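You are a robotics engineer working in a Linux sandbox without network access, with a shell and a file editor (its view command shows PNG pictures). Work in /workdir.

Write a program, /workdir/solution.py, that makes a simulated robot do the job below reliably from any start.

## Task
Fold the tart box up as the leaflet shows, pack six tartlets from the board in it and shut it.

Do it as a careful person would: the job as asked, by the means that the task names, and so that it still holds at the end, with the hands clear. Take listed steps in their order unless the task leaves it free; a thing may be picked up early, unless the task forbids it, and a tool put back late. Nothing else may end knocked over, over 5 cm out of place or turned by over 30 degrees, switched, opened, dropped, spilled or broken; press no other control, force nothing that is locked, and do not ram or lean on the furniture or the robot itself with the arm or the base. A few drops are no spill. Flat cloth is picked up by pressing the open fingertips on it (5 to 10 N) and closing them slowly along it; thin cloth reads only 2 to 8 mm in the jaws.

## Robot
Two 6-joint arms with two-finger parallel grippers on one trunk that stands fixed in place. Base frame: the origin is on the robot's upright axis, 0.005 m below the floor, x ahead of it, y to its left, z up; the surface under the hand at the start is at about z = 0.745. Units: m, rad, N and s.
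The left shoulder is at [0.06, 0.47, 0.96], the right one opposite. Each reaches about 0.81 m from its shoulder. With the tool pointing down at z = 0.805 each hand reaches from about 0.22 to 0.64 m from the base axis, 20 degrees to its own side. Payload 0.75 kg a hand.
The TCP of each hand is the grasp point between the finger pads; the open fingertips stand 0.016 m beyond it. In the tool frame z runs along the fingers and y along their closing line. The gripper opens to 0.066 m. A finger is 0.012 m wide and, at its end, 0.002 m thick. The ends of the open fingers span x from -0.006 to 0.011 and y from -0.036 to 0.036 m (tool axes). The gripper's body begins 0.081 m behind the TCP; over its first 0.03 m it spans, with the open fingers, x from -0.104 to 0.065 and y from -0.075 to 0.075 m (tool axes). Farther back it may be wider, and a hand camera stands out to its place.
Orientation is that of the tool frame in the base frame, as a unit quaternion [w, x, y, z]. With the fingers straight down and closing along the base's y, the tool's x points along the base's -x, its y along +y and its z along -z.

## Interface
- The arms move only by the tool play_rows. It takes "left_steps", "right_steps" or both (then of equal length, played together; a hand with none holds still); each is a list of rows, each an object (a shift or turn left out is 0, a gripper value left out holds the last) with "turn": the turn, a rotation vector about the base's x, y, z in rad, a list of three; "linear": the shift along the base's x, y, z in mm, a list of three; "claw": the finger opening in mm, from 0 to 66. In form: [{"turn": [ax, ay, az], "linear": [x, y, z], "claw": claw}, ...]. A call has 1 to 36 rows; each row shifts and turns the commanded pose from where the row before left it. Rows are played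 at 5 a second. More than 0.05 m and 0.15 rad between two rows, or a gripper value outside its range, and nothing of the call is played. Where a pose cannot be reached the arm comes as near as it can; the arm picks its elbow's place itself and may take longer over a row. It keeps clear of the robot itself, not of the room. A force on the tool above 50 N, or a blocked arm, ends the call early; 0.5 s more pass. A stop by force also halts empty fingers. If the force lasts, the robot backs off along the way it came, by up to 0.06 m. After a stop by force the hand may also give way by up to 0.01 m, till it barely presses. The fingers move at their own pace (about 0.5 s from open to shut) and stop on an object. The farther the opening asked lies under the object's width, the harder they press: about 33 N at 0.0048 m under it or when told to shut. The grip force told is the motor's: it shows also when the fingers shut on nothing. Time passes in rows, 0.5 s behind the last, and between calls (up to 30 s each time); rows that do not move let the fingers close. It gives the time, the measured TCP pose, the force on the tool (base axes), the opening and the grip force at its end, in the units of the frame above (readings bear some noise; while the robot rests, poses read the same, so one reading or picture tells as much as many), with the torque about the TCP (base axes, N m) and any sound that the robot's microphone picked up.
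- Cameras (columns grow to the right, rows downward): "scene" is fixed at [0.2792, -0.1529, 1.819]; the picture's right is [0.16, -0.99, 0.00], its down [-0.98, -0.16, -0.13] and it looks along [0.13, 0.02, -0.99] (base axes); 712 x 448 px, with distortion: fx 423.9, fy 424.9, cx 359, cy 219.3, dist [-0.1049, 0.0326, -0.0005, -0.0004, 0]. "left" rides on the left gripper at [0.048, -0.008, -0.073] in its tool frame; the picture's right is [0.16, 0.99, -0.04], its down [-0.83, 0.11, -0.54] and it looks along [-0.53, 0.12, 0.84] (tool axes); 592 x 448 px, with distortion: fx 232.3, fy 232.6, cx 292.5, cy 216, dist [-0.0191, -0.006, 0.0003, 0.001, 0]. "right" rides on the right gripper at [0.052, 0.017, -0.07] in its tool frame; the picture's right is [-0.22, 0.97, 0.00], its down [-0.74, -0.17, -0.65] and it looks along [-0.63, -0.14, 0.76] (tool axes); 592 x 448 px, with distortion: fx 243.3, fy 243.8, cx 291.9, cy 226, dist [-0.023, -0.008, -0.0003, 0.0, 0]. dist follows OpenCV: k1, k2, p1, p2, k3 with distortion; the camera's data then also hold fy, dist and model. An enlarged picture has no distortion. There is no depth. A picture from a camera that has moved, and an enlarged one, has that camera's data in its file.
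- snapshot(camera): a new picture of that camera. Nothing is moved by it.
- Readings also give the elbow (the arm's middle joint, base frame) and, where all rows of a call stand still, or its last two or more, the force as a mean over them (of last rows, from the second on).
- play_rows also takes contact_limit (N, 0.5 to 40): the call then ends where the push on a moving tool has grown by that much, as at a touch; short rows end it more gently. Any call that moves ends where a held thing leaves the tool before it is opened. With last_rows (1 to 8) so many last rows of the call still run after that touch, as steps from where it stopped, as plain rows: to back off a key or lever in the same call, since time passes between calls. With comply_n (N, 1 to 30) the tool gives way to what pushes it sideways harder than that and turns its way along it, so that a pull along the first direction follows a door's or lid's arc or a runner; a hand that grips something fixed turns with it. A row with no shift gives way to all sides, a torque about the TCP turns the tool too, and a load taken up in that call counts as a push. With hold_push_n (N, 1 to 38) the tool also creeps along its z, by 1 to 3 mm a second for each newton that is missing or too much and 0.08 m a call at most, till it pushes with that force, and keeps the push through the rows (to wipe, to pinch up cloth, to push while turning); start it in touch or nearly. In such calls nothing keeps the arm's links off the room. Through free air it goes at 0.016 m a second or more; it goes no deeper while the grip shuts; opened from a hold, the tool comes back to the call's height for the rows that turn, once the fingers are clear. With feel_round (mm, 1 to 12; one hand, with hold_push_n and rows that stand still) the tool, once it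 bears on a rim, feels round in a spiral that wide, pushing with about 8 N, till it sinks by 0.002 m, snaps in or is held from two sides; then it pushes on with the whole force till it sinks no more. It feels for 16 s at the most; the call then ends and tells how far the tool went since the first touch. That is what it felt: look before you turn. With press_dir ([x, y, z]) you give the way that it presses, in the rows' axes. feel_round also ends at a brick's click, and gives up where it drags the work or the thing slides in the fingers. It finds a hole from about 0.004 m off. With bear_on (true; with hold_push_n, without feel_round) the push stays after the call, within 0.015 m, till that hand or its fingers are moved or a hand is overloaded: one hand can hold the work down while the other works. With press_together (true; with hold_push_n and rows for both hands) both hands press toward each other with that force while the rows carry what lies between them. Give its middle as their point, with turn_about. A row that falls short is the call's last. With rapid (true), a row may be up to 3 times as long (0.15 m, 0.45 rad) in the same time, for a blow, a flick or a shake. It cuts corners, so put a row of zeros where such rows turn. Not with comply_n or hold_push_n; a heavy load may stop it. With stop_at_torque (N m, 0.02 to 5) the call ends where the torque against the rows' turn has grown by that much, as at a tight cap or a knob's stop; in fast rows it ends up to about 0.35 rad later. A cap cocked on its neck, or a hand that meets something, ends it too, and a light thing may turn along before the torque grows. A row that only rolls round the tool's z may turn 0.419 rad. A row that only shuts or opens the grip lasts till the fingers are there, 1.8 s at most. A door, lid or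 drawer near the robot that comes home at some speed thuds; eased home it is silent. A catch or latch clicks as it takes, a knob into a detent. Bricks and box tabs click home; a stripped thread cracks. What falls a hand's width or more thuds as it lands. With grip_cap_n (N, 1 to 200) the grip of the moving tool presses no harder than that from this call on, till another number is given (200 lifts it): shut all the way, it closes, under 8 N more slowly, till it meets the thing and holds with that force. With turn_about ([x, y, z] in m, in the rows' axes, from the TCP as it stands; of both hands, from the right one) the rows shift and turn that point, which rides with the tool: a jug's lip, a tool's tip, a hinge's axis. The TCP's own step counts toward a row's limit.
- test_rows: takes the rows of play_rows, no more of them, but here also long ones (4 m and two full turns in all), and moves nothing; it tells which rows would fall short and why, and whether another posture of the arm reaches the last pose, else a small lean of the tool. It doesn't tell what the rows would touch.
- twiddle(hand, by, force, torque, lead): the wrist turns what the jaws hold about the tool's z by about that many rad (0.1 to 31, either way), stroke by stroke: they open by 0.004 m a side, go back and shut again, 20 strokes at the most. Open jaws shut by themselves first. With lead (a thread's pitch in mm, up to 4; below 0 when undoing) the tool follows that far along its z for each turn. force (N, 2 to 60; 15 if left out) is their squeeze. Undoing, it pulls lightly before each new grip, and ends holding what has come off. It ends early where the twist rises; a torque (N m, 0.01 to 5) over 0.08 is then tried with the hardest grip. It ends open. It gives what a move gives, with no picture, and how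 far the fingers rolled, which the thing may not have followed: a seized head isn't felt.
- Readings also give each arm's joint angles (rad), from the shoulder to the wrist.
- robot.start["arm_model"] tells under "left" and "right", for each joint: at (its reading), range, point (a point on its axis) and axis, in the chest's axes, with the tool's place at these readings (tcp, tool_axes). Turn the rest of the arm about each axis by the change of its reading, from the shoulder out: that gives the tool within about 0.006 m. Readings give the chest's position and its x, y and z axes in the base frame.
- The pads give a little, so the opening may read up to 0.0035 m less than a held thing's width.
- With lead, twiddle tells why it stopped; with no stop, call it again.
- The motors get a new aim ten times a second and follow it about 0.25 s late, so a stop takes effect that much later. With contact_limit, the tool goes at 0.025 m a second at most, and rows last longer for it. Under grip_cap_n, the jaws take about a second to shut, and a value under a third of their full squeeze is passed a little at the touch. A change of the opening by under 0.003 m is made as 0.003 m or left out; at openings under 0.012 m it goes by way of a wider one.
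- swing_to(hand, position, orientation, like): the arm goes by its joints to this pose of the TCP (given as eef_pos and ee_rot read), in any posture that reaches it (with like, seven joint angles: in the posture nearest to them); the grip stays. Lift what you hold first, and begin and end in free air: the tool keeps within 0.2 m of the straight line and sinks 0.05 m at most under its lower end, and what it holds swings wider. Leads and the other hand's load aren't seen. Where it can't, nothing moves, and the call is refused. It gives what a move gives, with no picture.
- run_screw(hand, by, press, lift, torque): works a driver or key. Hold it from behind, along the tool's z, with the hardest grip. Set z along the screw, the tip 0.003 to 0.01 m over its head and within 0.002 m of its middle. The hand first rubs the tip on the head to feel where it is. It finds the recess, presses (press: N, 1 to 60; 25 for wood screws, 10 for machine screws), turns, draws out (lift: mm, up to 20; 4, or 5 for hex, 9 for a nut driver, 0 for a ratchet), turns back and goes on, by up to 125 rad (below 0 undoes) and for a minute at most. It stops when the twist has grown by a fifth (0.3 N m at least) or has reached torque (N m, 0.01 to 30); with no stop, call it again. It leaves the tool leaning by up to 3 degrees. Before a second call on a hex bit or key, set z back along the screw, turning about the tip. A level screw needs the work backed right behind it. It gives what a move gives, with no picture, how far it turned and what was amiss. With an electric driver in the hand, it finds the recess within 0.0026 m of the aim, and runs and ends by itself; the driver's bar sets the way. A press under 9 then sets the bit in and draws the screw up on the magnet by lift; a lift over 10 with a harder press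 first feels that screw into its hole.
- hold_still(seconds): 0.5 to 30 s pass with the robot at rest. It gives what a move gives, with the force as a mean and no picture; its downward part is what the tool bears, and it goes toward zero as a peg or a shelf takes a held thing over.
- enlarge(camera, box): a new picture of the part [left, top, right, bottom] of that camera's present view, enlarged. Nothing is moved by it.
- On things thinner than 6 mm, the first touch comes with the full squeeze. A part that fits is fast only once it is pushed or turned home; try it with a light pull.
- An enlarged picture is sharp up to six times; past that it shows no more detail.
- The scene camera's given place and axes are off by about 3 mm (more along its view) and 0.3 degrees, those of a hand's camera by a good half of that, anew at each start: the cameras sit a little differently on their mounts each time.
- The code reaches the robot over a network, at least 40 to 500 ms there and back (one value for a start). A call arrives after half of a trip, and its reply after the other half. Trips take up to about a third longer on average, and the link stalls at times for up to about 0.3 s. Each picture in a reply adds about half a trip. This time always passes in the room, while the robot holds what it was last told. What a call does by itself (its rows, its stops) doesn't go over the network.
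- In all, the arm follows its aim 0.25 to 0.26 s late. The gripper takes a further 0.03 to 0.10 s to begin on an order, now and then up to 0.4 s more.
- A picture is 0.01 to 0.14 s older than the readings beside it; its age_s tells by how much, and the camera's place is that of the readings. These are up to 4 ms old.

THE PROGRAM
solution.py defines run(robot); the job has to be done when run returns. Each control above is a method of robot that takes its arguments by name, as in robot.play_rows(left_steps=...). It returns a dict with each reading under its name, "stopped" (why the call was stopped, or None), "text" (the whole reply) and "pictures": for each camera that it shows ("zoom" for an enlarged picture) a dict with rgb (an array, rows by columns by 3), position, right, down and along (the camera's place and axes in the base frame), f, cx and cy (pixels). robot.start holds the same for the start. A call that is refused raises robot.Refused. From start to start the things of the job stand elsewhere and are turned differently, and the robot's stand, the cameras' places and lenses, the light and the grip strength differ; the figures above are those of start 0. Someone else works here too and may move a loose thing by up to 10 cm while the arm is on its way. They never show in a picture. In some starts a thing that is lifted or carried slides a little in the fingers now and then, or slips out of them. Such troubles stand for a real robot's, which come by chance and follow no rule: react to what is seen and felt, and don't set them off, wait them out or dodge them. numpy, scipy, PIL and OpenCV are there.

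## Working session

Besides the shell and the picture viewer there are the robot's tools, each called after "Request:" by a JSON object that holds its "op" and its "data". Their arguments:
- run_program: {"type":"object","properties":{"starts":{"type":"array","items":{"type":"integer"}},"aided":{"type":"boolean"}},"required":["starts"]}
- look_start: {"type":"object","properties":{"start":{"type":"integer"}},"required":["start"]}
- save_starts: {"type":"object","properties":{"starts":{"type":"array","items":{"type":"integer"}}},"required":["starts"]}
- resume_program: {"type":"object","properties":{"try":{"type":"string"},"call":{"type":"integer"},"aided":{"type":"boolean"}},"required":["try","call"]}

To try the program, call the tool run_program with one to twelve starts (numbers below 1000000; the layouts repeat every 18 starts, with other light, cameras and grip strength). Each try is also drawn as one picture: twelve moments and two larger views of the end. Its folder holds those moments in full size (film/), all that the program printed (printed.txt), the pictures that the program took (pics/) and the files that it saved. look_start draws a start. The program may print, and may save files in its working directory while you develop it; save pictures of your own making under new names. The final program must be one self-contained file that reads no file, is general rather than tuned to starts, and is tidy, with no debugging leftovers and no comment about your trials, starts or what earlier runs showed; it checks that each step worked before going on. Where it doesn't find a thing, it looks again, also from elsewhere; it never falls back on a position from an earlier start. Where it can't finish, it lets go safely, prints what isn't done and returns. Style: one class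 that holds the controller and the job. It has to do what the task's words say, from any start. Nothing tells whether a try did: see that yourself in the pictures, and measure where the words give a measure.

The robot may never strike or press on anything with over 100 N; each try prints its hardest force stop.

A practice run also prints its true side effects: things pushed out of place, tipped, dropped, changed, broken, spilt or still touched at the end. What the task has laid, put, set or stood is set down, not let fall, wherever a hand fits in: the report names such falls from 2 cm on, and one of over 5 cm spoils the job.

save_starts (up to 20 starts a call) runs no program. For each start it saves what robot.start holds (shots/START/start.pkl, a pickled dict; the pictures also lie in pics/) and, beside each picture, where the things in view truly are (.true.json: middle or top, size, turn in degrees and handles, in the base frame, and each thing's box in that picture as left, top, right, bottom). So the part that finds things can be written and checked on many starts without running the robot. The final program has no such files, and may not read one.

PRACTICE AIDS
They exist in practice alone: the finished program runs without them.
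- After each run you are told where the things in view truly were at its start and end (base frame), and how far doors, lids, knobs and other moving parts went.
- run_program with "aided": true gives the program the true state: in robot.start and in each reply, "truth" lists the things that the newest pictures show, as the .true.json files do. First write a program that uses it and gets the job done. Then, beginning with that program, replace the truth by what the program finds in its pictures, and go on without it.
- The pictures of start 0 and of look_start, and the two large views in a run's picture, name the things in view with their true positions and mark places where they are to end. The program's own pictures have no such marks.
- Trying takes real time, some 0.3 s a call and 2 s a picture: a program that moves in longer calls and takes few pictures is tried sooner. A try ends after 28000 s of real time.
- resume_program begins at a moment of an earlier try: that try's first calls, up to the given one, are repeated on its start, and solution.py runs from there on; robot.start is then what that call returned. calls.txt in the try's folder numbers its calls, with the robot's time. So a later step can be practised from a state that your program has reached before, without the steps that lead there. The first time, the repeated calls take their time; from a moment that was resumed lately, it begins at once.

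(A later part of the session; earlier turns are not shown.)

```bash
cd /workdir; for d in runs/146*; do echo $d; sed -n '/mark cal/,$p' $d/out.txt | cut -c1-150; done
```

```text
runs/146_start235
== mark cal 41 t=93
44 look (-0 -0 0) ls~2 479/2 
trial left side 17 8 skew 0
  A 83.1 3.0 B 144.0 0.6 pull 5 P 22 g 59.0/7 ang -0.0 slid 0
  A 82.9 2.2 B 143.6 2.3 pull 11 P 39 g 58.7/7 ang 2.7 slid 0
  A 83.7 2.5 B 144.2 2.4 pull 10 P 40 g 58.5/16 ang 2.6 slid -1
  A 83.6 2.4 B 143.7 6.9 pull 12 P 40 g 58.3/15 ang 8.1 slid -1
  A 83.5 2.6 B 143.5 9.2 pull 11 P 39 g 58.3/15 ang 10.6 slid -1
  A 84.6 2.4 B 142.7 11.5 pull 12 P 40 g 56.8/14 ang 13.5 slid -1
  A 86.5 2.5 B 142.1 13.3 pull 14 P 38 g 54.6/14 ang 15.3 slid -1
  A 89.0 2.5 B 141.3 14.8 pull 13 P 39 g 51.7/14 ang 17.2 slid -1
  A 88.8 2.4 B 140.6 16.7 pull 13 P 41 g 51.7/13 ang 19.6 slid -1
  A 89.1 2.5 B 139.9 18.6 pull 12 P 38 g 51.3/12 ang 21.8 slid -1
  A 90.2 2.6 B 134.3 18.7 pull 10 P 36 g 44.9/0 ang 4.8 slid -2
rest 4.8
64 look (3 -0 -0) ls~7 484/2 ls=5
trial left side 12 4 skew 0
  A 79.9 3.2 B 143.3 1.0 pull 5 P 20 g 61.4/6 ang 4.7 slid 0
  A 80.1 2.6 B 143.3 3.3 pull 5 P 39 g 61.2/5 ang 8.0 slid 0
  A 80.0 2.5 B 143.2 3.2 pull 6 P 41 g 61.2/10 ang 8.0 slid 0
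  A 81.1 2.6 B 143.6 7.9 pull 7 P 45 g 60.7/10 ang 13.6 slid -1
  A 80.9 2.4 B 142.9 10.3 pull 7 P 40 g 60.5/10 ang 16.7 slid -1
  A 81.3 2.5 B 142.7 12.7 pull 8 P 39 g 60.3/10 ang 19.7 slid -1
  A 80.8 2.7 B 141.6 15.1 pull 7 P 42 g 60.1/10 ang 22.3 slid -1
  A 81.0 2.8 B 140.8 17.4 pull 8 P 42 g 59.6/10 ang 25.4 slid -1
  A 80.7 2.7 B 139.7 19.8 pull 8 P 41 g 59.4/10 ang 28.5 slid -1
  A 81.0 2.8 B 138.6 21.8 pull 7 P 40 g 58.7/10 ang 31.3 slid -1
  A 81.3 2.9 B 137.9 23.9 pull 7 P 40 g 58.3/9 ang 33.9 slid -1
  A 82.6 2.8 B 135.1 27.6 pull 10 P 42 g 56.1/8 ang 39.7 slid -1
rest 15.1
== mark end 82 t=166
runs/146_start303
== mark cal 40 t=65
43 look (0 0 0) ls~-2 467/17 
trial left side 17 8 skew 0
  A 81.4 2.3 B 144.5 -0.6 pull 4 P 20 g 61.2/7 ang -0.0 slid -2
  A 81.6 2.5 B 144.7 2.0 pull 10 P 38 g 61.1/6 ang 2.6 slid -4
  A 81.2 2.6 B 144.2 1.9 pull 9 P 39 g 61.0/16 ang 2.5 slid -4
  A 81.2 2.8 B 143.8 6.5 pull 12 P 40 g 60.7/15 ang 7.9 slid -4
  A 81.1 2.5 B 143.5 8.5 pull 12 P 39 g 60.6/15 ang 10.6 slid -4
  A 82.0 2.6 B 143.5 11.2 pull 11 P 41 g 60.1/16 ang 13.2 slid -5
  A 82.0 2.6 B 131.1 11.2 pull 7 P 37 g 47.8/0 ang 0.0 slid -4
rest 0.0
59 look (3 -0 -0) ls~-1 477/12 
trial left side 12 4 skew 0
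  A 82.4 2.9 B 145.7 0.2 pull 5 P 18 g 61.3/4 ang -0.0 slid -2
  A 82.1 3.0 B 145.3 2.8 pull 9 P 41 g 61.2/4 ang 2.9 slid -2
  A 82.0 3.0 B 145.1 2.8 pull 7 P 40 g 61.1/10 ang 2.9 slid -2
  A 81.6 3.0 B 144.3 7.6 pull 8 P 42 g 60.8/10 ang 8.7 slid -2
  A 81.7 2.9 B 143.9 10.0 pull 9 P 42 g 60.6/10 ang 11.4 slid -2
  A 81.5 3.0 B 131.5 10.1 pull 5 P 35 g 48.6/0 ang 0.0 slid -1
rest 0.1
== mark end 71 t=120
runs/146_start308
== mark cal 25 t=64
28 look (-0 0 -0) ls~3 327/132 
trial left side 17 8 skew -24
  A 82.3 6.4 B 145.4 3.6 pull 7 P 22 g 61.2/6 ang 0.0 slid -3
  A 81.5 6.6 B 144.3 5.4 pull 12 P 40 g 60.8/5 ang 2.0 slid -3
  A 81.5 6.5 B 144.2 5.3 pull 10 P 39 g 60.8/16 ang 2.0 slid -3
  A 81.0 6.8 B 143.7 9.9 pull 12 P 37 g 60.8/15 ang 7.2 slid -3
  A 81.1 6.8 B 143.3 12.4 pull 11 P 39 g 60.4/14 ang 9.2 slid -3
  A 81.4 7.3 B 131.9 13.2 pull 9 P 37 g 48.8/0 ang 0.0 slid -3
rest 0.0
43 look (3 -1 -0) ls~3 318/140 
trial left side 12 4 skew -24
  A 79.8 4.4 B 144.5 1.6 pull 6 P 23 g 62.8/7 ang -0.0 slid -1
  A 80.2 4.7 B 145.0 3.5 pull 11 P 40 g 62.8/6 ang 2.1 slid -2
  A 80.1 4.7 B 144.9 3.5 pull 11 P 41 g 62.8/13 ang 2.0 slid -2
  A 80.0 4.8 B 144.3 8.4 pull 13 P 39 g 62.4/12 ang 6.9 slid -2
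  A 79.7 5.0 B 143.8 11.1 pull 11 P 40 g 62.4/12 ang 10.0 slid -2
  A 80.0 5.2 B 129.3 11.4 pull 4 P 33 g 47.6/0 ang 0.0 slid -2
rest 0.0
== mark end 55 t=136
runs/146_start309
== mark cal 40 t=75
43 look (-0 0 -0) ls~1 470/1 
trial left side 17 8 skew -24
  A 90.8 3.0 B 142.1 1.3 pull 3 P 18 g 49.3/1 ang -0.0 slid -4
rest 0.0
53 look (7 -1 -1) ls~-3 451/13 
trial left side 12 4 skew -24
  A 80.6 2.4 B 144.5 -0.1 pull 7 P 17 g 62.0/6 ang 0.0 slid -1
  A 80.3 2.2 B 144.2 1.3 pull 10 P 39 g 61.9/6 ang 1.8 slid -2
  A 80.1 2.0 B 143.8 1.1 pull 9 P 39 g 61.7/10 ang 1.8 slid -2
  A 80.0 2.2 B 143.5 6.0 pull 11 P 40 g 61.6/11 ang 7.6 slid -2
  A 79.7 2.0 B 142.9 8.2 pull 10 P 40 g 61.5/11 ang 10.2 slid -2
  A 79.8 2.1 B 142.6 10.3 pull 11 P 40 g 61.4/10 ang 12.7 slid -2
  A 79.9 2.1 B 141.9 13.2 pull 13 P 42 g 61.0/10 ang 15.7 slid -2
  A 79.6 2.2 B 141.0 15.3 pull 12 P 41 g 60.8/11 ang 18.3 slid -2
  A 79.5 2.2 B 140.0 17.7 pull 13 P 42 g 60.5/10 ang 21.5 slid -2
  A 79.9 2.6 B 139.4 20.5 pull 13 P 40 g 60.1/10 ang 24.8 slid -3
  A 79.9 2.3 B 138.1 22.8 pull 8 P 39 g 59.7/11 ang 28.3 slid -3
  A 79.5 2.4 B 135.2 26.9 pull 15 P 41 g 58.9/10 ang 34.3 slid -3
rest 12.1
== mark end 71 t=126
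```

```bash
cd /workdir && ls src dev && wc -l src/* && cat src/f_flap*
```

```text
dev:
balls.py
dry.py
e1.py
e2.py
e3.py
e4.py
e5.py
e6.py
f1.py
fa.py
harness.py
lay.py
lib0.py
lib1.py
lib2.py
lift.py
maps.py
marg.py
marg2.py
off.py
ov.py
plan_plot.py
ps.py
pst.py
rst.py
sight.py
sub.py
sv.py
sysid.py
t_cal.py
t_front.py
t_fw.py
t_held.py
t_lf.py
t_map.py
t_map2.py
t_ring.py
t_sw.py
t_tart.py
tt.py
vis0.py
x1.py
x2.py
x3.py
x4.py
x5.py
x6.py
x7.py
x8.py
x9.py

src:
a_head.py
b_vis.py
c_ctl.py
d_see.py
e_plan.py
f_flap.py
g_front.py
h_back.py
i_pack.py
j_shut.py
k_run.py
  171 src/a_head.py
  121 src/b_vis.py
  407 src/c_ctl.py
  253 src/d_see.py
   82 src/e_plan.py
  167 src/f_flap.py
  172 src/g_front.py
   77 src/h_back.py
  176 src/i_pack.py
  117 src/j_shut.py
   38 src/k_run.py
 1781 total

    # ---- Folding a flap with one hand: one finger holds the card down inside the crease, the other works the flap

    def rolled(self, flap, roll):
        """The way the fingers point and close when the hand is rolled over a crease."""
        out = flap["out"]
        along = (out * sin(roll) - Z * cos(roll)) * cos(flap["skew"]) + np.cross(out, Z) * sin(flap["skew"])
        return along, flap["sense"] * (out * cos(roll) + Z * sin(roll))

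    def straddle(self, flap, inside, height, roll, gap, claw=None, press=0.0, pull=0.0, **more):
        """The holding fingertip `inside` the crease, with the hand rolled so that the other finger rises."""
        return self.at(flap["crease"] - flap["out"] * inside + Z * height, *self.rolled(flap, roll), gap if claw is None else claw,
                       finger=-flap["sense"], gap=gap, push=-press * Z - pull * flap["out"], **more)

    def flaps(self, name):
        """The places along a flap's crease, and the turns of the hand, at which it can be worked."""
        _, out, crease, corners = PANELS[name]
        corners, lengthwise = np.c_[corners, np.zeros(len(corners))], abs(np.cross(out, Z))
        edge = corners[corners @ out > (corners @ out).max() - 1] @ lengthwise
        return [dict(name=name, out=out, length=(corners @ out).max() - crease, sense=sense, skew=skew, aside=abs(aside),
                     crease=out * crease + lengthwise * (edge.mean() + aside * np.ptp(edge)))
                for aside in (0, 0.27, -0.27) for sense in (1, -1) for skew in (0, 12, -12, 24, -24)]

    def flap(self, name):
        """The handiest way for the left hand to straddle a flap's crease."""
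        def effort(flap):
            way = [self.straddle(flap, 63.5 - flap["length"] + roll / 4, CARD, roll, 66 - roll, press=30, pull=4) for roll in range(0, 43, 7)]
            return min(self.effort("left", way), self.effort("left", way[:-1]) + 100) + 30 * flap["aside"]

        return min((dict(flap, effort=effort(flap)) for flap in self.flaps(name)), key=lambda flap: flap["effort"])

    def hold_down(self, flap, inside, roll, press):
        self.approach("left", [self.straddle(flap, inside, height, roll, 66) for height in (75, 10)])
        self.move([self.straddle(flap, inside, CARD, roll, 66, press=press * k / 3, pull=k, speed=5) for k in range(4)])
        self.errors["left"][8] -= 0.6 * np.clip(self.tip_height("left", -flap["sense"]) - CARD, -4, 4)

    def easing(self, flap, inside, roll, press):
        """The way to let a flap spring back slowly."""
        return [self.straddle(flap, inside, CARD, roll, gap, press=press) for gap in np.r_[np.arange(self.gap("left") + 4, 64, 6), 66]]

    def lift_off(self, flap, inside, roll):
        self.move([self.straddle(flap, inside, CARD, roll, 66, press=12), self.straddle(flap, inside, 8, roll, 66),
                   self.straddle(flap, inside, 12, 0, 66), self.straddle(flap, min(inside, 25), 60, 0, 66)])

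    def prying(self, flap, inside, most):
        """Roll, gap and flap angle, step by step, as a hand that pinches the flap's edge rolls about its holding finger."""
        length, first, steps = flap["length"], self.angles[flap["name"]], []
        depth = max(length * sin(first) - 0.7, 0)
        for angle in np.arange(first, 115, 3):
            edge = vec(inside + length * cos(angle), length * sin(angle) - 2.7)
            gap = np.sqrt(max(edge @ edge - depth ** 2, 1))
            roll = bearing(edge) - bearing((gap, depth))
            if roll < most and (roll < 15 or self.can_reach("left", self.straddle(flap, inside, CARD, roll, gap), 0.02)):
                steps.append((roll, gap - 1, angle))
        return steps

    def lift_edge(self, flap, squeeze):
        """Lift a flat flap by the friction on its cut edge. Pressing hard and pulling inwards keeps the holding finger from slipping."""
        def pinch(step, press=38, pull=8):
            return self.straddle(flap, inside, CARD, *step[:2], 48, press, pull)

        inside = 63.5 - flap["length"]
        steps = self.prying(flap, inside, 29)
        self.hold_down(flap, inside, steps[0][0], 14)
        self.move([pinch(steps[0], 14, 1)] * 8, grip_cap_n=6)
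        vigour = 1.0
        for number, part in enumerate([steps[1:2]] * 3 + [steps[1:2] * 3] + [[step] for step in steps[3:7]] + [steps[7:]]):
            self.vigour["left"] = vigour
            self.move([pinch(step) for step in part], grip_cap_n=squeeze if number > 2 else 6)
            vigour = min(vigour + (HARDEST_PUSH + 1 - np.linalg.norm(self.reading["left_contact_force"])) / 50, 2.2)
        self.vigour["left"] = 1.0
        if self.reading["left_grip_force"] > 4:
            self.angles[flap["name"]] = rest_angle(steps[-1][2])
        self.move(self.easing(flap, inside, steps[-1][0], 26))
        self.lift_off(flap, inside, steps[-1][0])

    def pry(self, flap, enough, press=30):
        """Pinch a flap that is off the table and roll it higher; then again, with a deeper hold each time."""
        name = flap["name"]
        inside = 63.5 - flap["length"] * cos(self.angles[name]) - 2 * sin(self.angles[name])
        self.hold_down(flap, inside, -2, press)
        for _ in range(4):
            (_, gap, _), *steps = self.prying(flap, inside, 41)
            self.move([self.straddle(flap, inside, CARD, -2, gap, gap - 12, press, 6)] * 6, grip_cap_n=12)
            self.move([self.straddle(flap, inside, CARD, roll, gap, max(gap - 12, 0), press + 6, 8) for roll, gap, _ in steps])
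            roll, gap, angle = steps[-1]
            held = self.reading["left_grip_force"] > 4
            self.move(self.easing(flap, inside, roll, press) + [self.straddle(flap, inside, CARD, 0, 66, press=press)] * held)
            if not held:
                break
            self.angles[name], roll = rest_angle(angle - 4), 0
            if self.angles[name] > enough + 3:
                break
        self.lift_off(flap, inside, roll)

    def bend(self, flap, end, press=28):
        """Close the fingers on a flap that is off the table, roll the hand on over it, and let it come back slowly."""
        length, angle = flap["length"], self.angles[flap["name"]]
        inside = min(60 - length * cos(angle), 45)
        end = end if inside > length + 3 else min(end, 140)     # or the flap's edge would meet the holding finger
        steps = [(0, 66, angle)]
        for a in np.arange(angle, end, 0.5):
            face = np.linspace(0, length, 100)[:, None] * vec(cos(a), sin(a)) + vec(inside + 1.6 * sin(a), -2 - 1.6 * cos(a))
            if a < 138:
                roll = np.clip((a - 65) * 0.75, 0, 42)
                touched = np.argmax(face @ vec(cos(roll), sin(roll)) * (face @ vec(-sin(roll), cos(roll)) >= 0))
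            else:
                roll = bearing(face[touched])
            gap = min(face[touched] @ vec(cos(roll), sin(roll)) - 1, steps[-1][1])
            if steps[-1][1] - gap >= 3 or abs(roll - steps[-1][0]) > 4 or a >= end - 0.5:
                steps.append((roll, gap, a))
        steps = [step for step in steps if not step[0] or self.can_reach("left", self.straddle(flap, inside, CARD, *step[:2]), 0.02)]
        end = steps[-1][2]
        self.hold_down(flap, inside, 0, press)
        self.move([self.straddle(flap, inside, CARD, roll, gap, None, press, np.interp(a, (30, 120, 150), (2, 5, 0))) for roll, gap, a in steps],
                  grip_cap_n=200)
        rest = self.angles[flap["name"]] = rest_angle(end)
        back = [step for step in steps[::-1] if step[2] > rest - 15]
        self.move([self.straddle(flap, inside, CARD, roll, gap, None, press) for roll, gap, _ in back])
        self.move(self.easing(flap, inside, back[-1][0], press))
        self.lift_off(flap, inside, back[-1][0])

    def on_wall(self, flap, angle, up, box=None, **more):
        """The fingertips shut on a standing flap, `up` from its crease."""
        out, roll = flap["out"], np.clip(angle - 90, 0, 50)
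        return self.at(flap["crease"] + Z * CARD / 2 + (out * cos(angle) + Z * sin(angle)) * up, *self.rolled(flap, roll), 0, box, **more)

    def crease(self, name, end=152, press=24):
        """Take a standing side by its top and press it over."""
        angle, rest = self.angles[name], rest_angle(end - 16)
        angles = np.r_[np.arange(angle, end, 5), end, np.arange(end, rest, -4)]
        self.follow("left", self.best_ways(left=[
            pinching([self.on_wall(flap, a, 35, push=-Z * np.interp(a, (85, 100, 145), (0, 5, press))) for a in angles], 44)
            for flap in self.flaps(name) if not flap["aside"]]))
        self.angles[name] = rest

    def carry(self, *steps):
        """Slide the box by one of its sides to where the next steps are best done."""
        def sliding(flap):
            angle = self.angles[flap["name"]]
            return pinching([self.on_wall(flap, a, 26, box) for a, box in ((angle, self.box), *((90, box) for box in boxes), (angle, goal))], 48)

        handles = [name for name in SIDE_WALLS if self.angles[name] > 40]
        for _ in range(2):
            goal = self.work_place(*steps)
            if goal is self.box or not handles:
                return
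            print("goal", steps[0], goal, self.clearance(goal[None]))  # DEV
            boxes = self.slide_way(goal)
            self.follow("left", self.best_ways(left=[sliding(flap) for name in handles for flap in self.flaps(name)]))
            self.box = goal
            self.park("left")
            self.look()

    def raise_flap(self, name, enough):
        for squeeze in (17, 21, 14, 19, 11, 24, 16, 20):
            flap = self.flap(name)
            below = self.straddle(flap, 16, 0, 0, 66)
            self.hover("left", below["tcp"], [below["axes"][:, 1]], 150)
            self.angles[name] = self.edge_angle(self.look({name: 15}, ["left"])[1], name, 0.013) or np.clip(self.angles[name], 0, enough)
            if self.angles[name] > enough:
                return
            if self.angles[name] > 11:
                self.pry(flap, enough)
            else:
                self.lift_edge(flap, squeeze)
        raise Trouble(f"the {name} won't come up")
```

```bash
cd /workdir && cat src/a_head.py src/c_ctl.py
```

```text
"""Fold the tart box, pack six tartlets in it and shut it."""
import re

import cv2
import numpy as np
from scipy.spatial.transform import Rotation


def vec(*values):
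    return np.array(values, float)


def unit(v):
    v = np.asarray(v, float)
    return v / (np.linalg.norm(v, axis=-1, keepdims=True) + 1e-12)


def sin(degrees):
    return np.sin(np.radians(degrees))


def cos(degrees):
    return np.cos(np.radians(degrees))


def bearing(v):
    return np.degrees(np.arctan2(v[1], v[0]))


def turn(rotation_vector):
    return cv2.Rodrigues(np.asarray(rotation_vector, float))[0]


def about(axis, degrees):
    return turn(np.radians(degrees) * np.asarray(axis, float))


def rotvec(matrix):
    return Rotation.from_matrix(matrix).as_rotvec()


def tool_axes(along, closing):
    """The tool's orientation from the way its fingers point and the line they close on."""
    z = unit(along)
    y = unit(closing - z * (closing @ z))
    return np.c_[np.cross(y, z), y, z]


X, Y, Z = np.eye(3)
HANDS = ("left", "right")

# The arms. All lengths in this program are in mm.
SHOULDER = {"left": vec(60, 470, 960), "right": vec(60, -470, 960)}
JOINT_SIGN = {"left": vec(-1, 1, 1, -1, 1, -1), "right": np.ones(6)}
UPPER_ARM, FOREARM, HAND, ELBOW_CRANK = 305.85, 300.0, 199.8, 0.196
JOINT_LOW = vec(-3.054, -1.815, 0.26, -3.054, 0.26, -3.054)      # elbow and wrist stay short of straight
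JOINT_HIGH = vec(3.054, 1.22, 3.106, 3.054, 2.199, 3.054)
JOINT_GIVE = 0.05                                               # how far past these a joint may stray
JOINT_STICTION = vec(3.8, 12.5, 8.5, 3, 2.5, 5) / 1000          # rad
JOINT_STIFFNESS = vec(90, 235, 220, 70, 130, 25) * 1000         # N mm / rad


def forward(hand, q):
    """The TCP's place and axes, and the Jacobian of its place and turn."""
    swivel = turn(Z * q[0])
    elbow = SHOULDER[hand] + swivel @ turn(Y * (q[1] + ELBOW_CRANK)) @ Z * UPPER_ARM
    forearm = swivel @ turn(Y * (q[1] + q[2])) @ turn(Z * q[3])
    wrist = elbow + forearm[:, 2] * FOREARM
    axes = forearm @ turn(Y * q[4]) @ turn(Z * q[5])
    tcp = wrist + axes[:, 2] * HAND
    spins = np.array([Z, swivel[:, 1], swivel[:, 1], forearm[:, 2], forearm[:, 1], axes[:, 2]])
    pivots = np.array([SHOULDER[hand], SHOULDER[hand], elbow, wrist, wrist, wrist])
    return tcp, axes, spins, pivots


def inverse(hand, tcp, axes):
    """The joint angles for a TCP pose, or None beyond the arm's length."""
    wrist = tcp - axes[:, 2] * HAND - SHOULDER[hand]
    c = (wrist @ wrist - UPPER_ARM ** 2 - FOREARM ** 2) / (2 * UPPER_ARM * FOREARM)
    if abs(c) > 1:
        return None
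    bend = np.arccos(c)
    swivel = np.arctan2(wrist[1], wrist[0])
    lift = np.arctan2(np.hypot(*wrist[:2]), wrist[2]) - np.arctan2(FOREARM * np.sin(bend), UPPER_ARM + FOREARM * c)
    m = (turn(Z * swivel) @ turn(Y * (lift + bend))).T @ axes
    return vec(swivel, lift - ELBOW_CRANK, bend + ELBOW_CRANK, np.arctan2(m[1, 2], m[0, 2]),
               np.arccos(np.clip(m[2, 2], -1, 1)), np.arctan2(m[2, 1], -m[2, 0]))


# The blank, laid flat: x runs across it, y from the front wall to the lid, and the origin is under the
# middle of the base. Each panel: its parent, the way out over its crease, the crease's distance, its corners.
CARD = 3.2


def strip(near_half, near, far_half, far):
    return [(-near_half, near), (near_half, near), (far_half, far), (-far_half, far)]


PANELS = {
    "base": (None, Y, 0, strip(96.5, -86.5, 96.5, 86.5)),
    "front wall": ("base", -Y, 86.5, strip(98.1, -86.5, 98.1, -133.5)),
    "wall top": ("front wall", -Y, 133.5, strip(93.8, -133.5, 93.5, -140.5)),
    "inner wall": ("wall top", -Y, 140.5, strip(93.5, -140.5, 90.8, -185.3)),
    "back wall": ("base", Y, 86.5, strip(96.6, 86.5, 96.6, 134.3)),
    "lid": ("back wall", Y, 134.3, strip(92.7, 134.3, 92.7, 297)),
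    "lid flap": ("lid", Y, 297, strip(87.6, 297, 75.3, 336)),
}
SIDES = {-1: "left", 1: "right"}
for _sign, _side in SIDES.items():
    for _name, _parent, _out, _crease, _corners in (
            ("side", "base", X * _sign, 96.5, [(96.5, -83.5), (143.7, -83.5), (143.7, 83.5), (96.5, 83.5)]),
            ("front ear", _side + " side", -Y, 83.3, [(100.3, -83.3), (100.3, -143), (131.4, -143), (141.7, -123.2), (141.7, -83.3)]),
            ("back ear", _side + " side", Y, 83.3, [(100.3, 83.3), (100.3, 138), (131.5, 138), (141.7, 117.8), (141.7, 83.3)]),
            ("tab", "inner wall", -Y, 185.3, [(35.5, -185.3), (38, -188.3), (68.5, -188.3), (71, -185.3)]),
            ("lid wing", "lid", X * _sign, 92.7, [(92.7, 138), (107, 146.7), (115, 155), (123.3, 167.5), (131.3, 183.5),
                                                 (131.3, 275), (92.7, 290.5)])):
        PANELS[_side + " " + _name] = (_parent, _out, _crease, [(x * _sign, y) for x, y in _corners])
LID_ANGLES, LID_SPRUNG, LID_ESCAPED = {"back wall": 3, "lid": 6, "lid flap": 8}, (53, 52, 55), (82, 48, 65)
FRONT_ANGLES = {"front wall": 8, "wall top": 15, "inner wall": 15, "left side": 5, "right side": 5, "left front ear": 5, "right front ear": 5}
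FRONT_SPRUNG = (46, 40, 10, 75, 75, 85, 85)
LID_HOLDS = [(sense, aside) for sense in (1, -1) for aside in (0, 10, 20, -10)]
SIDE_WALLS = ("left side", "right side")
FRONT_STEPS = SIDE_WALLS + ("left front ear", "right front ear", "front")
CREASES = [name for name in PANELS if name != "base" and not name.endswith("tab")]


def rest_angle(folded):
    """What is left of a fold when the card has sprung back."""
    return 0.63 * (folded - 12)


def on_lid(above, span):
    """A fingertip's y and z on the lid, `span` from its crease, when it is `above` degrees from shut."""
    return vec(86.5, 49.4) + span * vec(-cos(above), sin(above)) + 2.6 * vec(sin(above), cos(above))


def on_lid_flap(above, folded, span=25):
    return on_lid(above, 162.7) - on_lid(above, 0) + on_lid(above - folded, span)


def panel_frames(angles):
    """For each panel, the turn and shift that take it from the flat blank to the box with these crease angles."""
    frames = {"base": (np.eye(3), np.zeros(3))}
    for name, (parent, out, crease, _) in list(PANELS.items())[1:]:
        axes, shift = frames[parent]
        if angles.get(name):
            fold, pivot = about(vec(out[1], -out[0], 0), angles[name]), out * crease + Z * CARD / 2
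            axes, shift = axes @ fold, shift + axes @ (pivot - fold @ pivot)
        frames[name] = axes, shift
    return frames


def panel_edges(corners):
    """Start, end and outward normal of each edge of a convex panel, halfway through the card."""
    start = np.c_[corners, np.full(len(corners), CARD / 2)]
    end = np.roll(start, -1, 0)
    out = unit(np.cross(end - start, Z))
    return start, end, out * np.sign(((start - start.mean(0)) * out).sum(1))[:, None]


def rim_points(spacing=4.0):
    """Points along all panels' edges: panel number, place and outward normal."""
    found = []
    for number, panel in enumerate(PANELS.values()):
        for a, b, out in zip(*panel_edges(panel[3])):
            count = int(np.linalg.norm(b - a) / spacing) - 1
            found += [(number, a + (b - a) * (k + 1) / (count + 1), out) for k in range(count)]
    return [np.array(column) for column in zip(*found)]


RIM_PANEL, RIM_POINT, RIM_OUT = rim_points()


class Trouble(Exception):
    """A step did not go as it should."""


def gravity_sag(hand, q):
    """How far each joint gives under the arm's weight."""
    _, axes, spins, pivots = forward(hand, q)
    links = (unit(pivots[2] - pivots[1]), unit(pivots[3] - pivots[2]), axes[:, 2])
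    gives = (vec(0, 13, 0, 0, 0, 0), vec(0, 9, 10, 0, 0, 0), vec(0, 3, 3, 6, 6, 0))
    return (sum(spins @ np.cross(link, -Z) * give for link, give in zip(links, gives)) + vec(0, 0, 3, 0, 2, 0)) / 1000


def waypoint(at, axes, claw, finger=0, gap=None, push=(0, 0, 0), speed=20.0):
    """A fingertip (finger -1 or 1, 0 for midway) at a place, pushing with a force, reached at `speed` mm a row."""
    tip = vec(3, finger * ((claw if gap is None else gap) / 2 + 1), 16)
    return dict(tcp=at - axes @ tip, axes=axes, tip=tip, claw=float(claw), push=np.asarray(push, float), speed=speed)


def backed(point, by, claw):
    return dict(point, tcp=point["tcp"] - point["axes"][:, 2] * by, claw=claw, push=np.zeros(3), speed=20.0)


def shifted(point, by, **changes):
    return dict(point, tcp=point["tcp"] + by, **changes)


def taking(point, opening):
    """The way in to pinch something at a waypoint."""
    return [backed(point, 50, opening), backed(point, 0, opening)] + [backed(point, 0, 0)] * 4


def leaving(point):
    """The way to ease a pinch and draw back."""
    return [backed(point, 0, claw) for claw in (0, 8, 14, 24, 24)] + [backed(point, 45, 24)]


def pinching(way, opening):
    return taking(way[0], opening) + way + leaving(way[-1])


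BOARD, TARTLET_HEIGHT, TARTLET_RADIUS, FILLING_RADIUS = 12.0, 22.0, 25.0, 19.8
FILLING_FIT = 0.63      # a round shape that fits worse is no tartlet
TARTLET_GRIP = 44.0     # the opening at which the fingers hold a tartlet without denting it
CARRY_HEIGHT = 64.0     # of a tartlet's foot, which just clears the walls
SEATS = np.array([(x, y, CARD) for x in (0, 56, -56) for y in (33, -31)])
PLINTH_EDGE, PLINTH_TOP = 181.0, 875.0
BEYOND_REACH = 1000.0
HARDEST_PUSH = 41.0     # N, as the motors feel it
HAND_HULL = np.array([(x, y, z) for x, half, z in ((3, 36, 16), (-18, 22, -38), (24, 22, -38), (-25, 70, -75), (25, 70, -75), (-25, 70, -115),
                                                   (25, 70, -115), (-115, 25, -100), (-115, 25, -145), (50, 25, -70), (-30, 35, -200), (30, 35, -200))
                      for y in (-half, half)], float)
HAND_BALLS = np.array([(3, 0, 0, 20), (0, -25, -45, 35), (0, 25, -45, 35), (0, -55, -95, 32), (0, 0, -95, 35), (0, 55, -95, 32),
                       (-85, 0, -122, 36), (-78, 0, -95, 29), (57, 0, -78, 25), (0, 0, -150, 48), (0, 0, -200, 48)], float)
PARKING_SWIVELS = {"left": (47, -85), "right": (-25, -55, 85)}
WORK_AREA = np.array([(230, -380), (680, 560)], float)
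LANE = (300.0, 410.0)
ARM_ERRORS = vec(*[2.5] * 6, 8, 8, 8, 1.5, 1.5, 1.5, 0.2, 0.2, 0.2)
CELL = 4.0
GRID = np.dstack(np.meshgrid(np.arange(60, 900, CELL), np.arange(-600, 1000, CELL), indexing="ij"))


def on_grid(image, places):
    cells = np.clip(np.round((places[..., :2] - GRID[0, 0]) / CELL).astype(int), 0, np.array(image.shape[:2]) - 1)
    return image[cells[..., 0], cells[..., 1]]


def depth_in(mask):
    return CELL * cv2.distanceTransform(mask.astype(np.uint8), cv2.DIST_L2, 5)


def on_boxes(boxes, x, y):
    """Where a point of the box lies on the table, for each of several places of the box."""
    c, s = cos(boxes[:, 2]), sin(boxes[:, 2])
    return boxes[:, :2] + np.c_[x * c - y * s, x * s + y * c]


def finger_room(point, posts):
    """How far the fingers are from upright posts (x, y, top, radius)."""
    skin = np.array([(3 + (5.5 + 0.39 * up) * across, side * (point["claw"] / 2 + 2 + 0.36 * up), 16 - up)
                     for up in (0, 7, 14, 26, 38, 50) for across in (-1, 0, 1) for side in (-1, 1)])
    away = (point["tcp"] + skin @ point["axes"].T)[:, None] - posts[:, :3]
    return np.maximum(np.linalg.norm(away[..., :2], axis=2) - posts[:, 3], away[..., 2]).min()


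def hand_balls(way):
    return np.array([point["tcp"] + HAND_BALLS[:, :3] @ point["axes"].T for point in way])


def room_between(left, right):
    return (np.linalg.norm(left[:, None, :, None] - right[None, :, None], axis=-1) - HAND_BALLS[:, 3:] - HAND_BALLS[:, 3]).min()


def crowding(lefts, rights):
    """For each pair of the hands' ways, a cost that grows as they come near each other."""
    rights = list(map(hand_balls, rights))
    room = [[room_between(left, right) for right in rights] for left in map(hand_balls, lefts)]
    return np.interp(room, (-100, 0, 25, 70), (3000, 110, 22, 0))


class TartBoxJob:
    def __init__(self, robot):
        self.robot = robot
        self.reading = robot.start
        self.errors = {hand: np.zeros(15) for hand in HANDS}    # joint zeros, base shift, camera shift and turn
        self.commanded = {hand: self.read_pose(hand) for hand in HANDS}
        self.wanted = {hand: self.pose(hand) for hand in HANDS}
        self.claw = {hand: None for hand in HANDS}
        self.push = {hand: np.zeros(3) for hand in HANDS}
        self.lead = {hand: np.outer((1, -1), JOINT_STICTION) for hand in HANDS}    # of the command, going up and down
        self.heading = {hand: np.zeros(6) for hand in HANDS}
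        self.vigour = dict.fromkeys(HANDS, 1.0)                 # the share of a wanted push that is given
        self.clicks = 0
        self.table = 745.0
        self.overview = self.picture("scene", robot.start)
        self.parking = {hand: self.parking_place(hand) for hand in HANDS}
        self.box = np.zeros(3)                                  # x, y, yaw
        self.angles = dict.fromkeys(CREASES, 0.0)
        self.heights = np.zeros(GRID.shape[:2])                 # of what else stands on the table
        self.support = self.board = np.zeros(GRID.shape[:2], np.uint8)
        self.filled = np.zeros(len(SEATS), bool)

    # ---- Arms

    def call(self, control, **arguments):
        reply = getattr(self.robot, control)(**arguments)
        if "left_eef_pos" in reply:
            self.reading = reply
            self.clicks += "".join(re.findall("heard.*", reply["text"])).count("click")
        return reply

    def read_pose(self, hand):
        w, x, y, z = self.reading[hand + "_ee_rot"]
        return np.array(self.reading[hand + "_eef_pos"]) * 1000, Rotation.from_quat([x, y, z, w]).as_matrix()

    def motors(self, hand):
        coarse = np.delete(self.reading[hand + "_joint angles"], 2) * JOINT_SIGN[hand]
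        fine = inverse(hand, *self.read_pose(hand))
        return fine if fine is not None and abs(fine - coarse).max() < 0.02 else coarse

    def pose(self, hand, motors=None, errors=None):
        """Where the TCP truly is."""
        errors = self.errors[hand] if errors is None else errors
        tcp, axes = forward(hand, (self.motors(hand) if motors is None else motors) + np.radians(errors[:6]))[:2]
        return tcp + errors[6:9], axes

    def lag(self, hand):
        """How far the hand is short of where it is wanted, in the box's axes."""
        return (self.wanted[hand][0] - self.pose(hand)[0]) @ self.box_frame()[1]

    def gap(self, hand):
        return float(np.clip(self.reading[hand + "_finger_gap"] * 1000, 0, 66))

    def tip_height(self, hand, finger=0):
        tcp, axes = self.pose(hand)
        return (tcp + axes @ vec(3, finger * (self.gap(hand) / 2 + 1), 16))[2] - self.table

    def joints(self, hand, tcp, axes, margin=0.0):
        """The motor angles that truly give this pose, or None where the arm can't take it."""
        q = inverse(hand, tcp - self.errors[hand][6:9], axes)
        if q is None:
            return None
        q = q - np.radians(self.errors[hand][:6])
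        return q if (q > JOINT_LOW + margin).all() and (q < JOINT_HIGH - margin).all() else None
< truncated lines 337-338 >
...:
        """How much too near the plinth or the things on the table the hand comes at a waypoint."""
        q = self.joints(hand, point["tcp"], point["axes"], margin)
        if q is None:
            return BEYOND_REACH
        tcp, axes = self.command(hand, q, point["push"])
        hulls = np.r_[point["tcp"] + HAND_HULL @ point["axes"].T, tcp + HAND_HULL @ axes.T]
        plinth = np.minimum(PLINTH_EDGE + 40 * margin - hulls[:, 0], PLINTH_TOP - hulls[:, 2])
        return max(plinth.max(), (5 + 60 * margin - self.headroom(point)) / 3, 0.0)

    def headroom(self, point):
        """How far the hand, but for its fingertips, is above the things on the table."""
        hull = point["tcp"] + HAND_HULL[2:] @ point["axes"].T
        return (hull[:, 2] - self.table - on_grid(self.heights, hull)).min()

    def can_reach(self, hand, point, margin=0.15):
        return not self.shortfall(hand, point, margin)

    def effort(self, hand, way):
        """How awkward a way is: out of reach, near the arm's limits, much leaning, or much turning of the wrist."""
        shortfall = max(self.shortfall(hand, point) for point in way)
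        if shortfall == BEYOND_REACH:
            return 20 * BEYOND_REACH
        swings = abs(np.diff([self.motors(hand)] + [self.joints(hand, point["tcp"], point["axes"]) for point in way], axis=0))
        if (swings[1:] > 1.5).any():
            return 10 * BEYOND_REACH
        tight = (not all(self.can_reach(hand, point) for point in way)) + np.interp(min(map(self.headroom, way)), (5, 14), (2, 0))
        lean = sum(np.hypot(*point["axes"][:2, 2]) for point in (way[0], way[-1]))
        return 100 * bool(shortfall) + 20 * (shortfall + tight + lean) + 3 * swings[0].max()

    def best_ways(self, then_left=(), **choices):
        """Of several ways for one hand or both: those of least effort that keep the hands apart."""
        ways = [choices.get(hand) or [[dict(tcp=self.wanted[hand][0], axes=self.wanted[hand][1], push=self.push[hand])]] for hand in HANDS]
        cost = np.add.outer(*([self.effort(hand, way) for way in own] for hand, own in zip(HANDS, ways)))
        best = np.unravel_index((cost + crowding(*ways) + (crowding([then_left], ways[1]) if then_left else 0)).argmin(), cost.shape)
        room = [round(room_between(hand_balls(w), hand_balls(ways[1][best[1]]))) for w in (ways[0][best[0]], then_left) if w]  # DEV
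        if cost[best] > 100 or min(room) < 10: print("plan", round(cost[best]), *room)  # DEV
        if cost[best] >= 10 * BEYOND_REACH:
            raise Trouble("the box is out of reach")
        chosen = [own[k] for hand, own, k in zip(HANDS, ways, best) if hand in choices]
        return chosen if len(chosen) > 1 else chosen[0]

    def command(self, hand, q, push):
        """The pose to command so that the joints come to q, allowing for their sag, their friction and the push wanted."""
        lead = (self.lead[hand] * (1 + np.outer((1, -1), self.heading[hand]))).mean(0)
        if push.any():
            tcp, _, spins, pivots = forward(hand, q)
            levers, force = np.cross(spins, tcp - pivots), np.linalg.norm(push)
            friction = np.linalg.solve(np.c_[levers, spins], lead * JOINT_STIFFNESS)[:3] @ push / force
            lead = lead + levers @ push * np.clip((HARDEST_PUSH - friction) / force, 0.5, 1) * self.vigour[hand] / JOINT_STIFFNESS
        return forward(hand, np.clip(q - gravity_sag(hand, q) + lead, JOINT_LOW + 0.01, JOINT_HIGH - 0.03))[:2]

    def play(self, commands, options):
        """Play as many of the commands (for each hand: place, axes, opening) as one call takes. Returns the rest, and why it stopped."""
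        rows, done = {hand + "_steps": [] for hand in commands[0]}, []
        for number, command in enumerate(commands):
            steps = {hand: (tcp - self.commanded[hand][0], rotvec(axes @ self.commanded[hand][1].T)) for hand, (tcp, axes, _) in command.items()}
            count = int(max(max(np.linalg.norm(shift) / 49, np.linalg.norm(spin) / 0.148) for shift, spin in steps.values())) + 1
            if len(done) + count > 36:
                break
            for hand, (tcp, axes, claw) in command.items():
                row = {"linear": list(steps[hand][0] / count), "turn": list(steps[hand][1] / count)}
                rows[hand + "_steps"] += [row if claw in (None, self.claw[hand]) else dict(row, claw=claw)] + [row] * (count - 1)
                self.commanded[hand], self.claw[hand] = (tcp, axes), claw
            done += [number] * count
        reply = self.call("play_rows", **rows, **options)
        if reply["stopped"] or "out of reach" in reply["text"]:
            self.wake(*commands[0])
        if not reply["stopped"]:
            return commands[done[-1] + 1:], None
        row = re.search(r"stopped in row (\d+)", reply["text"])
        return commands[done[:int(row[1]) if row else None][-1]:], reply["stopped"]

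    def path(self, hand, way):
        """Joint angles, opening and push, row by row. A waypoint with no speed is reached by the joints' own way."""
        (tcp, axes), push = self.wanted[hand], self.push[hand]
        q = self.joints(hand, tcp, axes, -JOINT_GIVE)
        steps = [(self.motors(hand) if q is None else q, self.claw[hand], push)]
        for point in way:
            begin, q0 = tcp + axes @ point["tip"], steps[-1][0]
            shift, spin = point["tcp"] + point["axes"] @ point["tip"] - begin, rotvec(point["axes"] @ axes.T)
            q1 = self.joints(hand, point["tcp"], point["axes"], -JOINT_GIVE)
            if q1 is None:
                raise Trouble(f"the {hand} arm can't reach there")
            if point["speed"]:
                count = int(max(np.linalg.norm(shift) / point["speed"], np.linalg.norm(spin) / 0.1)) + 1
            else:
                count = int(max(np.linalg.norm(shift) / 40, np.linalg.norm(spin) / 0.13, abs(q1 - q0).max() / 0.18)) + 1
            eased = point is way[-1] and np.linalg.norm(shift) > 8 * count
            for part in np.r_[1:count, [count - 0.4, count - 0.1] if eased else [], count] / count:
                now = turn(spin * part) @ axes
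                q = self.joints(hand, begin + shift * part - now @ point["tip"], now, -JOINT_GIVE) if point["speed"] else q0 + (q1 - q0) * part
                if q is None or abs(q - steps[-1][0]).max() > 1:
                    raise Trouble(f"the {hand} arm can't follow that way")
                steps.append((q, point["claw"], push + (point["push"] - push) * part))
            tcp, axes, push = point["tcp"], point["axes"], point["push"]
        return steps

    def move(self, left=(), right=(), carrying=False, **options):
        """Take one hand or both through waypoints."""
        ways = {hand: list(way) for hand, way in zip(HANDS, (left, right)) if len(way)}
        paths = {hand: self.path(hand, way) for hand, way in ways.items()}
        tracks = {hand: [] for hand in ways}
        for hand, path in paths.items():
            if path[-1][1] != path[-2][1]:
                path.append(path[-1])
            # The fingers answer a row sooner than the arm does, so they are told a row later.
            for (q_before, claw, _), (q, _, push) in zip(path, path[1:]):
                self.heading[hand] = np.clip(self.heading[hand] + (q - q_before) / 0.002, -1, 1)
                tracks[hand].append((*self.command(hand, q, push), claw))
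            last = ways[hand][-1]
            self.wanted[hand], self.push[hand] = (last["tcp"], last["axes"]), last["push"]
        commands = [{hand: track[min(k, len(track) - 1)] for hand, track in tracks.items()} for k in range(max(map(len, tracks.values()), default=0))]
        stops = 0
        while commands:
            commands, why = self.play(commands, options)
            stops += bool(why)
            # Card that parts from a finger while it is being folded stops a call too; the fold then goes on.
            if why and (carrying or stops > 4 or "left the tool" not in why):
                for hand in ways:
                    self.wanted[hand], self.push[hand] = self.pose(hand), np.zeros(3)
                    self.vigour[hand] *= 0.85 if "force" in why else 1
                raise Trouble(why)
        for hand in ways:
            felt = np.linalg.norm(self.reading[hand + "_contact_force"])
            self.vigour[hand] = max(self.vigour[hand] * min((HARDEST_PUSH - 5) / (felt + 0.1), 1), 0.7)

    def settle(self, hand, way, within=1.5, **options):
        """Move through free air, then nudge the joints that friction has left off their aim."""
        for _ in range(4):
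            self.move(**{hand: way}, **options)
            off = self.joints(hand, *self.wanted[hand], -JOINT_GIVE) - self.motors(hand)
            heading, usual = self.heading[hand], np.outer((1, -1), JOINT_STICTION)
            learnt = np.array([heading == 1, heading == -1]) * off * np.where(off * heading > 0, 0.7, 0.4)
            self.lead[hand] = np.clip(self.lead[hand] + learnt, usual - 0.012, usual + 0.012)
            if np.linalg.norm(self.pose(hand)[0] - self.wanted[hand][0]) < within:
                return
            self.heading[hand], way = np.where(abs(off) > 0.001, np.sign(off), 0), way[-1:]

    def here(self, hand):
        tcp, axes = self.wanted[hand]
        return waypoint(tcp + axes @ vec(3, 0, 16), axes, self.gap(hand) if self.claw[hand] is None else self.claw[hand])

    def aloft(self, hand, point):
        """The waypoint raised clear of the box and the plinth, and drawn towards the shoulder as far as the arm needs it."""
        top = self.table + max(place_points(panel_frames(self.angles), RIM_PANEL, RIM_POINT)[:, 2].max(), 50)
        hull = point["tcp"] + HAND_HULL @ point["axes"].T
        tcp = point["tcp"] + Z * max((np.maximum(top, PLINTH_TOP * (hull[:, 0] < PLINTH_EDGE + 10)) + 35 - hull[:, 2]).max(), 0)
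        for back in range(0, 100, 8):
            nearer = tcp + unit((SHOULDER[hand] - tcp + HAND * point["axes"][:, 2]) * (1, 1, 0)) * back
            q = self.joints(hand, nearer, point["axes"])
            if q is not None and q[2] > JOINT_LOW[2] + 0.1:
                return dict(point, tcp=nearer, push=np.zeros(3), speed=0)
        return dict(point, speed=0)

    def route(self, hand, point):
        """The way to a waypoint over everything that lies on the table."""
        ends = [self.aloft(hand, self.here(hand)), self.aloft(hand, point)]
        first, last = (self.joints(hand, end["tcp"], end["axes"]) for end in ends)
        if first is None or last is None:
            return [ends[1], dict(point, speed=0)]
        middle = np.linspace(first, last, int(abs(last - first).max() / 0.7) + 2)
        # The arm swivels in that half of the way in which it is drawn in.
        middle[:, 0] = np.interp(np.linspace(0, 2, len(middle)) - (last[2] > first[2]), (0, 1), (first[0], last[0]))
        middle = [self.pose(hand, q) for q in middle[1:-1]]
        return [ends[0], *(self.aloft(hand, dict(ends[1], tcp=tcp, axes=axes)) for tcp, axes in middle), ends[1], dict(point, speed=0)]

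    def travel(self, hand, point):
        self.move(**{hand: self.route(hand, point) + [point]})

    def approach(self, hand, way, within=2.5):
        """Come to rest at the second waypoint of a way, by way of the first."""
        self.lead[hand] = np.outer((1, -1), JOINT_STICTION)
        self.settle(hand, self.route(hand, way[0]) + [dict(way[1], speed=20)], within, grip_cap_n=200)

    def follow(self, hand, way, within=2.5):
        self.approach(hand, way, within)
        self.move(**{hand: way[2:]})

    def parking_place(self, hand):
        """Where the arm waits without hiding the work from the scene camera."""
        def out_of_view(point):
            tcp, _, _, pivots = forward(hand, self.joints(hand, point["tcp"], point["axes"]))
            arm, eye = np.r_[np.linspace(pivots[2], pivots[3], 4), np.linspace(pivots[3], tcp, 4)], self.camera(self.overview)[0]
            shadow, nearness = self.shadow(arm)[:, :2], (eye[2] - arm[:, 2]) / (eye[2] - self.table)
            return min((np.maximum(WORK_AREA[0] - shadow, shadow - WORK_AREA[1]).max(1) * nearness).min(), 70)

        swivels = [about(Z, degrees) for degrees in PARKING_SWIVELS[hand]]
        return max((waypoint(SHOULDER[hand] + swivel @ vec(250, 0, 20), swivel @ tool_axes(-Z, Y), 66) for swivel in swivels), key=out_of_view)

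    def park(self, *hands):
        self.move(**{hand: self.route(hand, self.parking[hand]) for hand in hands if not self.is_parked(hand)})

    def is_parked(self, hand):
        return np.linalg.norm(self.wanted[hand][0] - self.parking[hand]["tcp"]) < 1

    def hover(self, hand, place, closings, height):
        """Hold the open hand over a place, for its camera to see it."""
        ahead = unit((place - SHOULDER[hand]) * (1, 1, 0))
        alongs = [ahead * sin(lean) - Z * cos(lean) for lean in range(0, 51, 10)]
        self.travel(hand, min((waypoint(place - along * height, tool_axes(along, closing), 66, speed=0) for along in alongs for closing in closings),
                              key=lambda point: self.effort(hand, [point])))

    def let_go(self):
        """Stop pushing, open each hand, draw it back the way it points, and park it."""
        def staying(hand):
            self.wanted[hand] = self.pose(hand)
            return self.here(hand)

        for hand in HANDS:
            for _ in range(3):
                ways = {other: [staying(other)] for other in HANDS if self.push[other].any()}
                way = [backed(staying(hand), by, min(self.gap(hand) + wider, 66))
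                       for by, wider in ((0, 6), (0, 12), (0, 24), (0, 24), (20, 24), (45, 24))]
                ways[hand] = [point for point in way if self.shortfall(hand, point) < BEYOND_REACH]
                try:
                    self.move(**ways)
                    self.park(hand)
                    break
                except Trouble as trouble:
                    print(f"The {hand} hand is held up: {trouble}")

    def wake(self, *loose):
        """Give both arms known commanded poses, which a stop resets. The loose hands stay where they are; others keep their aim."""
        def swing(hand):
            tcp, axes = self.commanded[hand]
            x, y, z, w = Rotation.from_matrix(axes).as_quat()
            try:
                return not self.call("swing_to", hand=hand, position=list(tcp / 1000), orientation=[w, x, y, z],
                                     like=list(self.reading[hand + "_joint angles"]))["stopped"]
            except self.robot.Refused:
                print("REFUSED", hand)  # DEV
                self.commanded[hand] = self.read_pose(hand)
                return True

        for hand in loose:
            self.heading[hand], self.claw[hand] = np.zeros(6), None
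            self.commanded[hand] = self.command(hand, self.motors(hand), np.zeros(3))
        for _ in range(3):
            if all(map(swing, HANDS)):
                return
```

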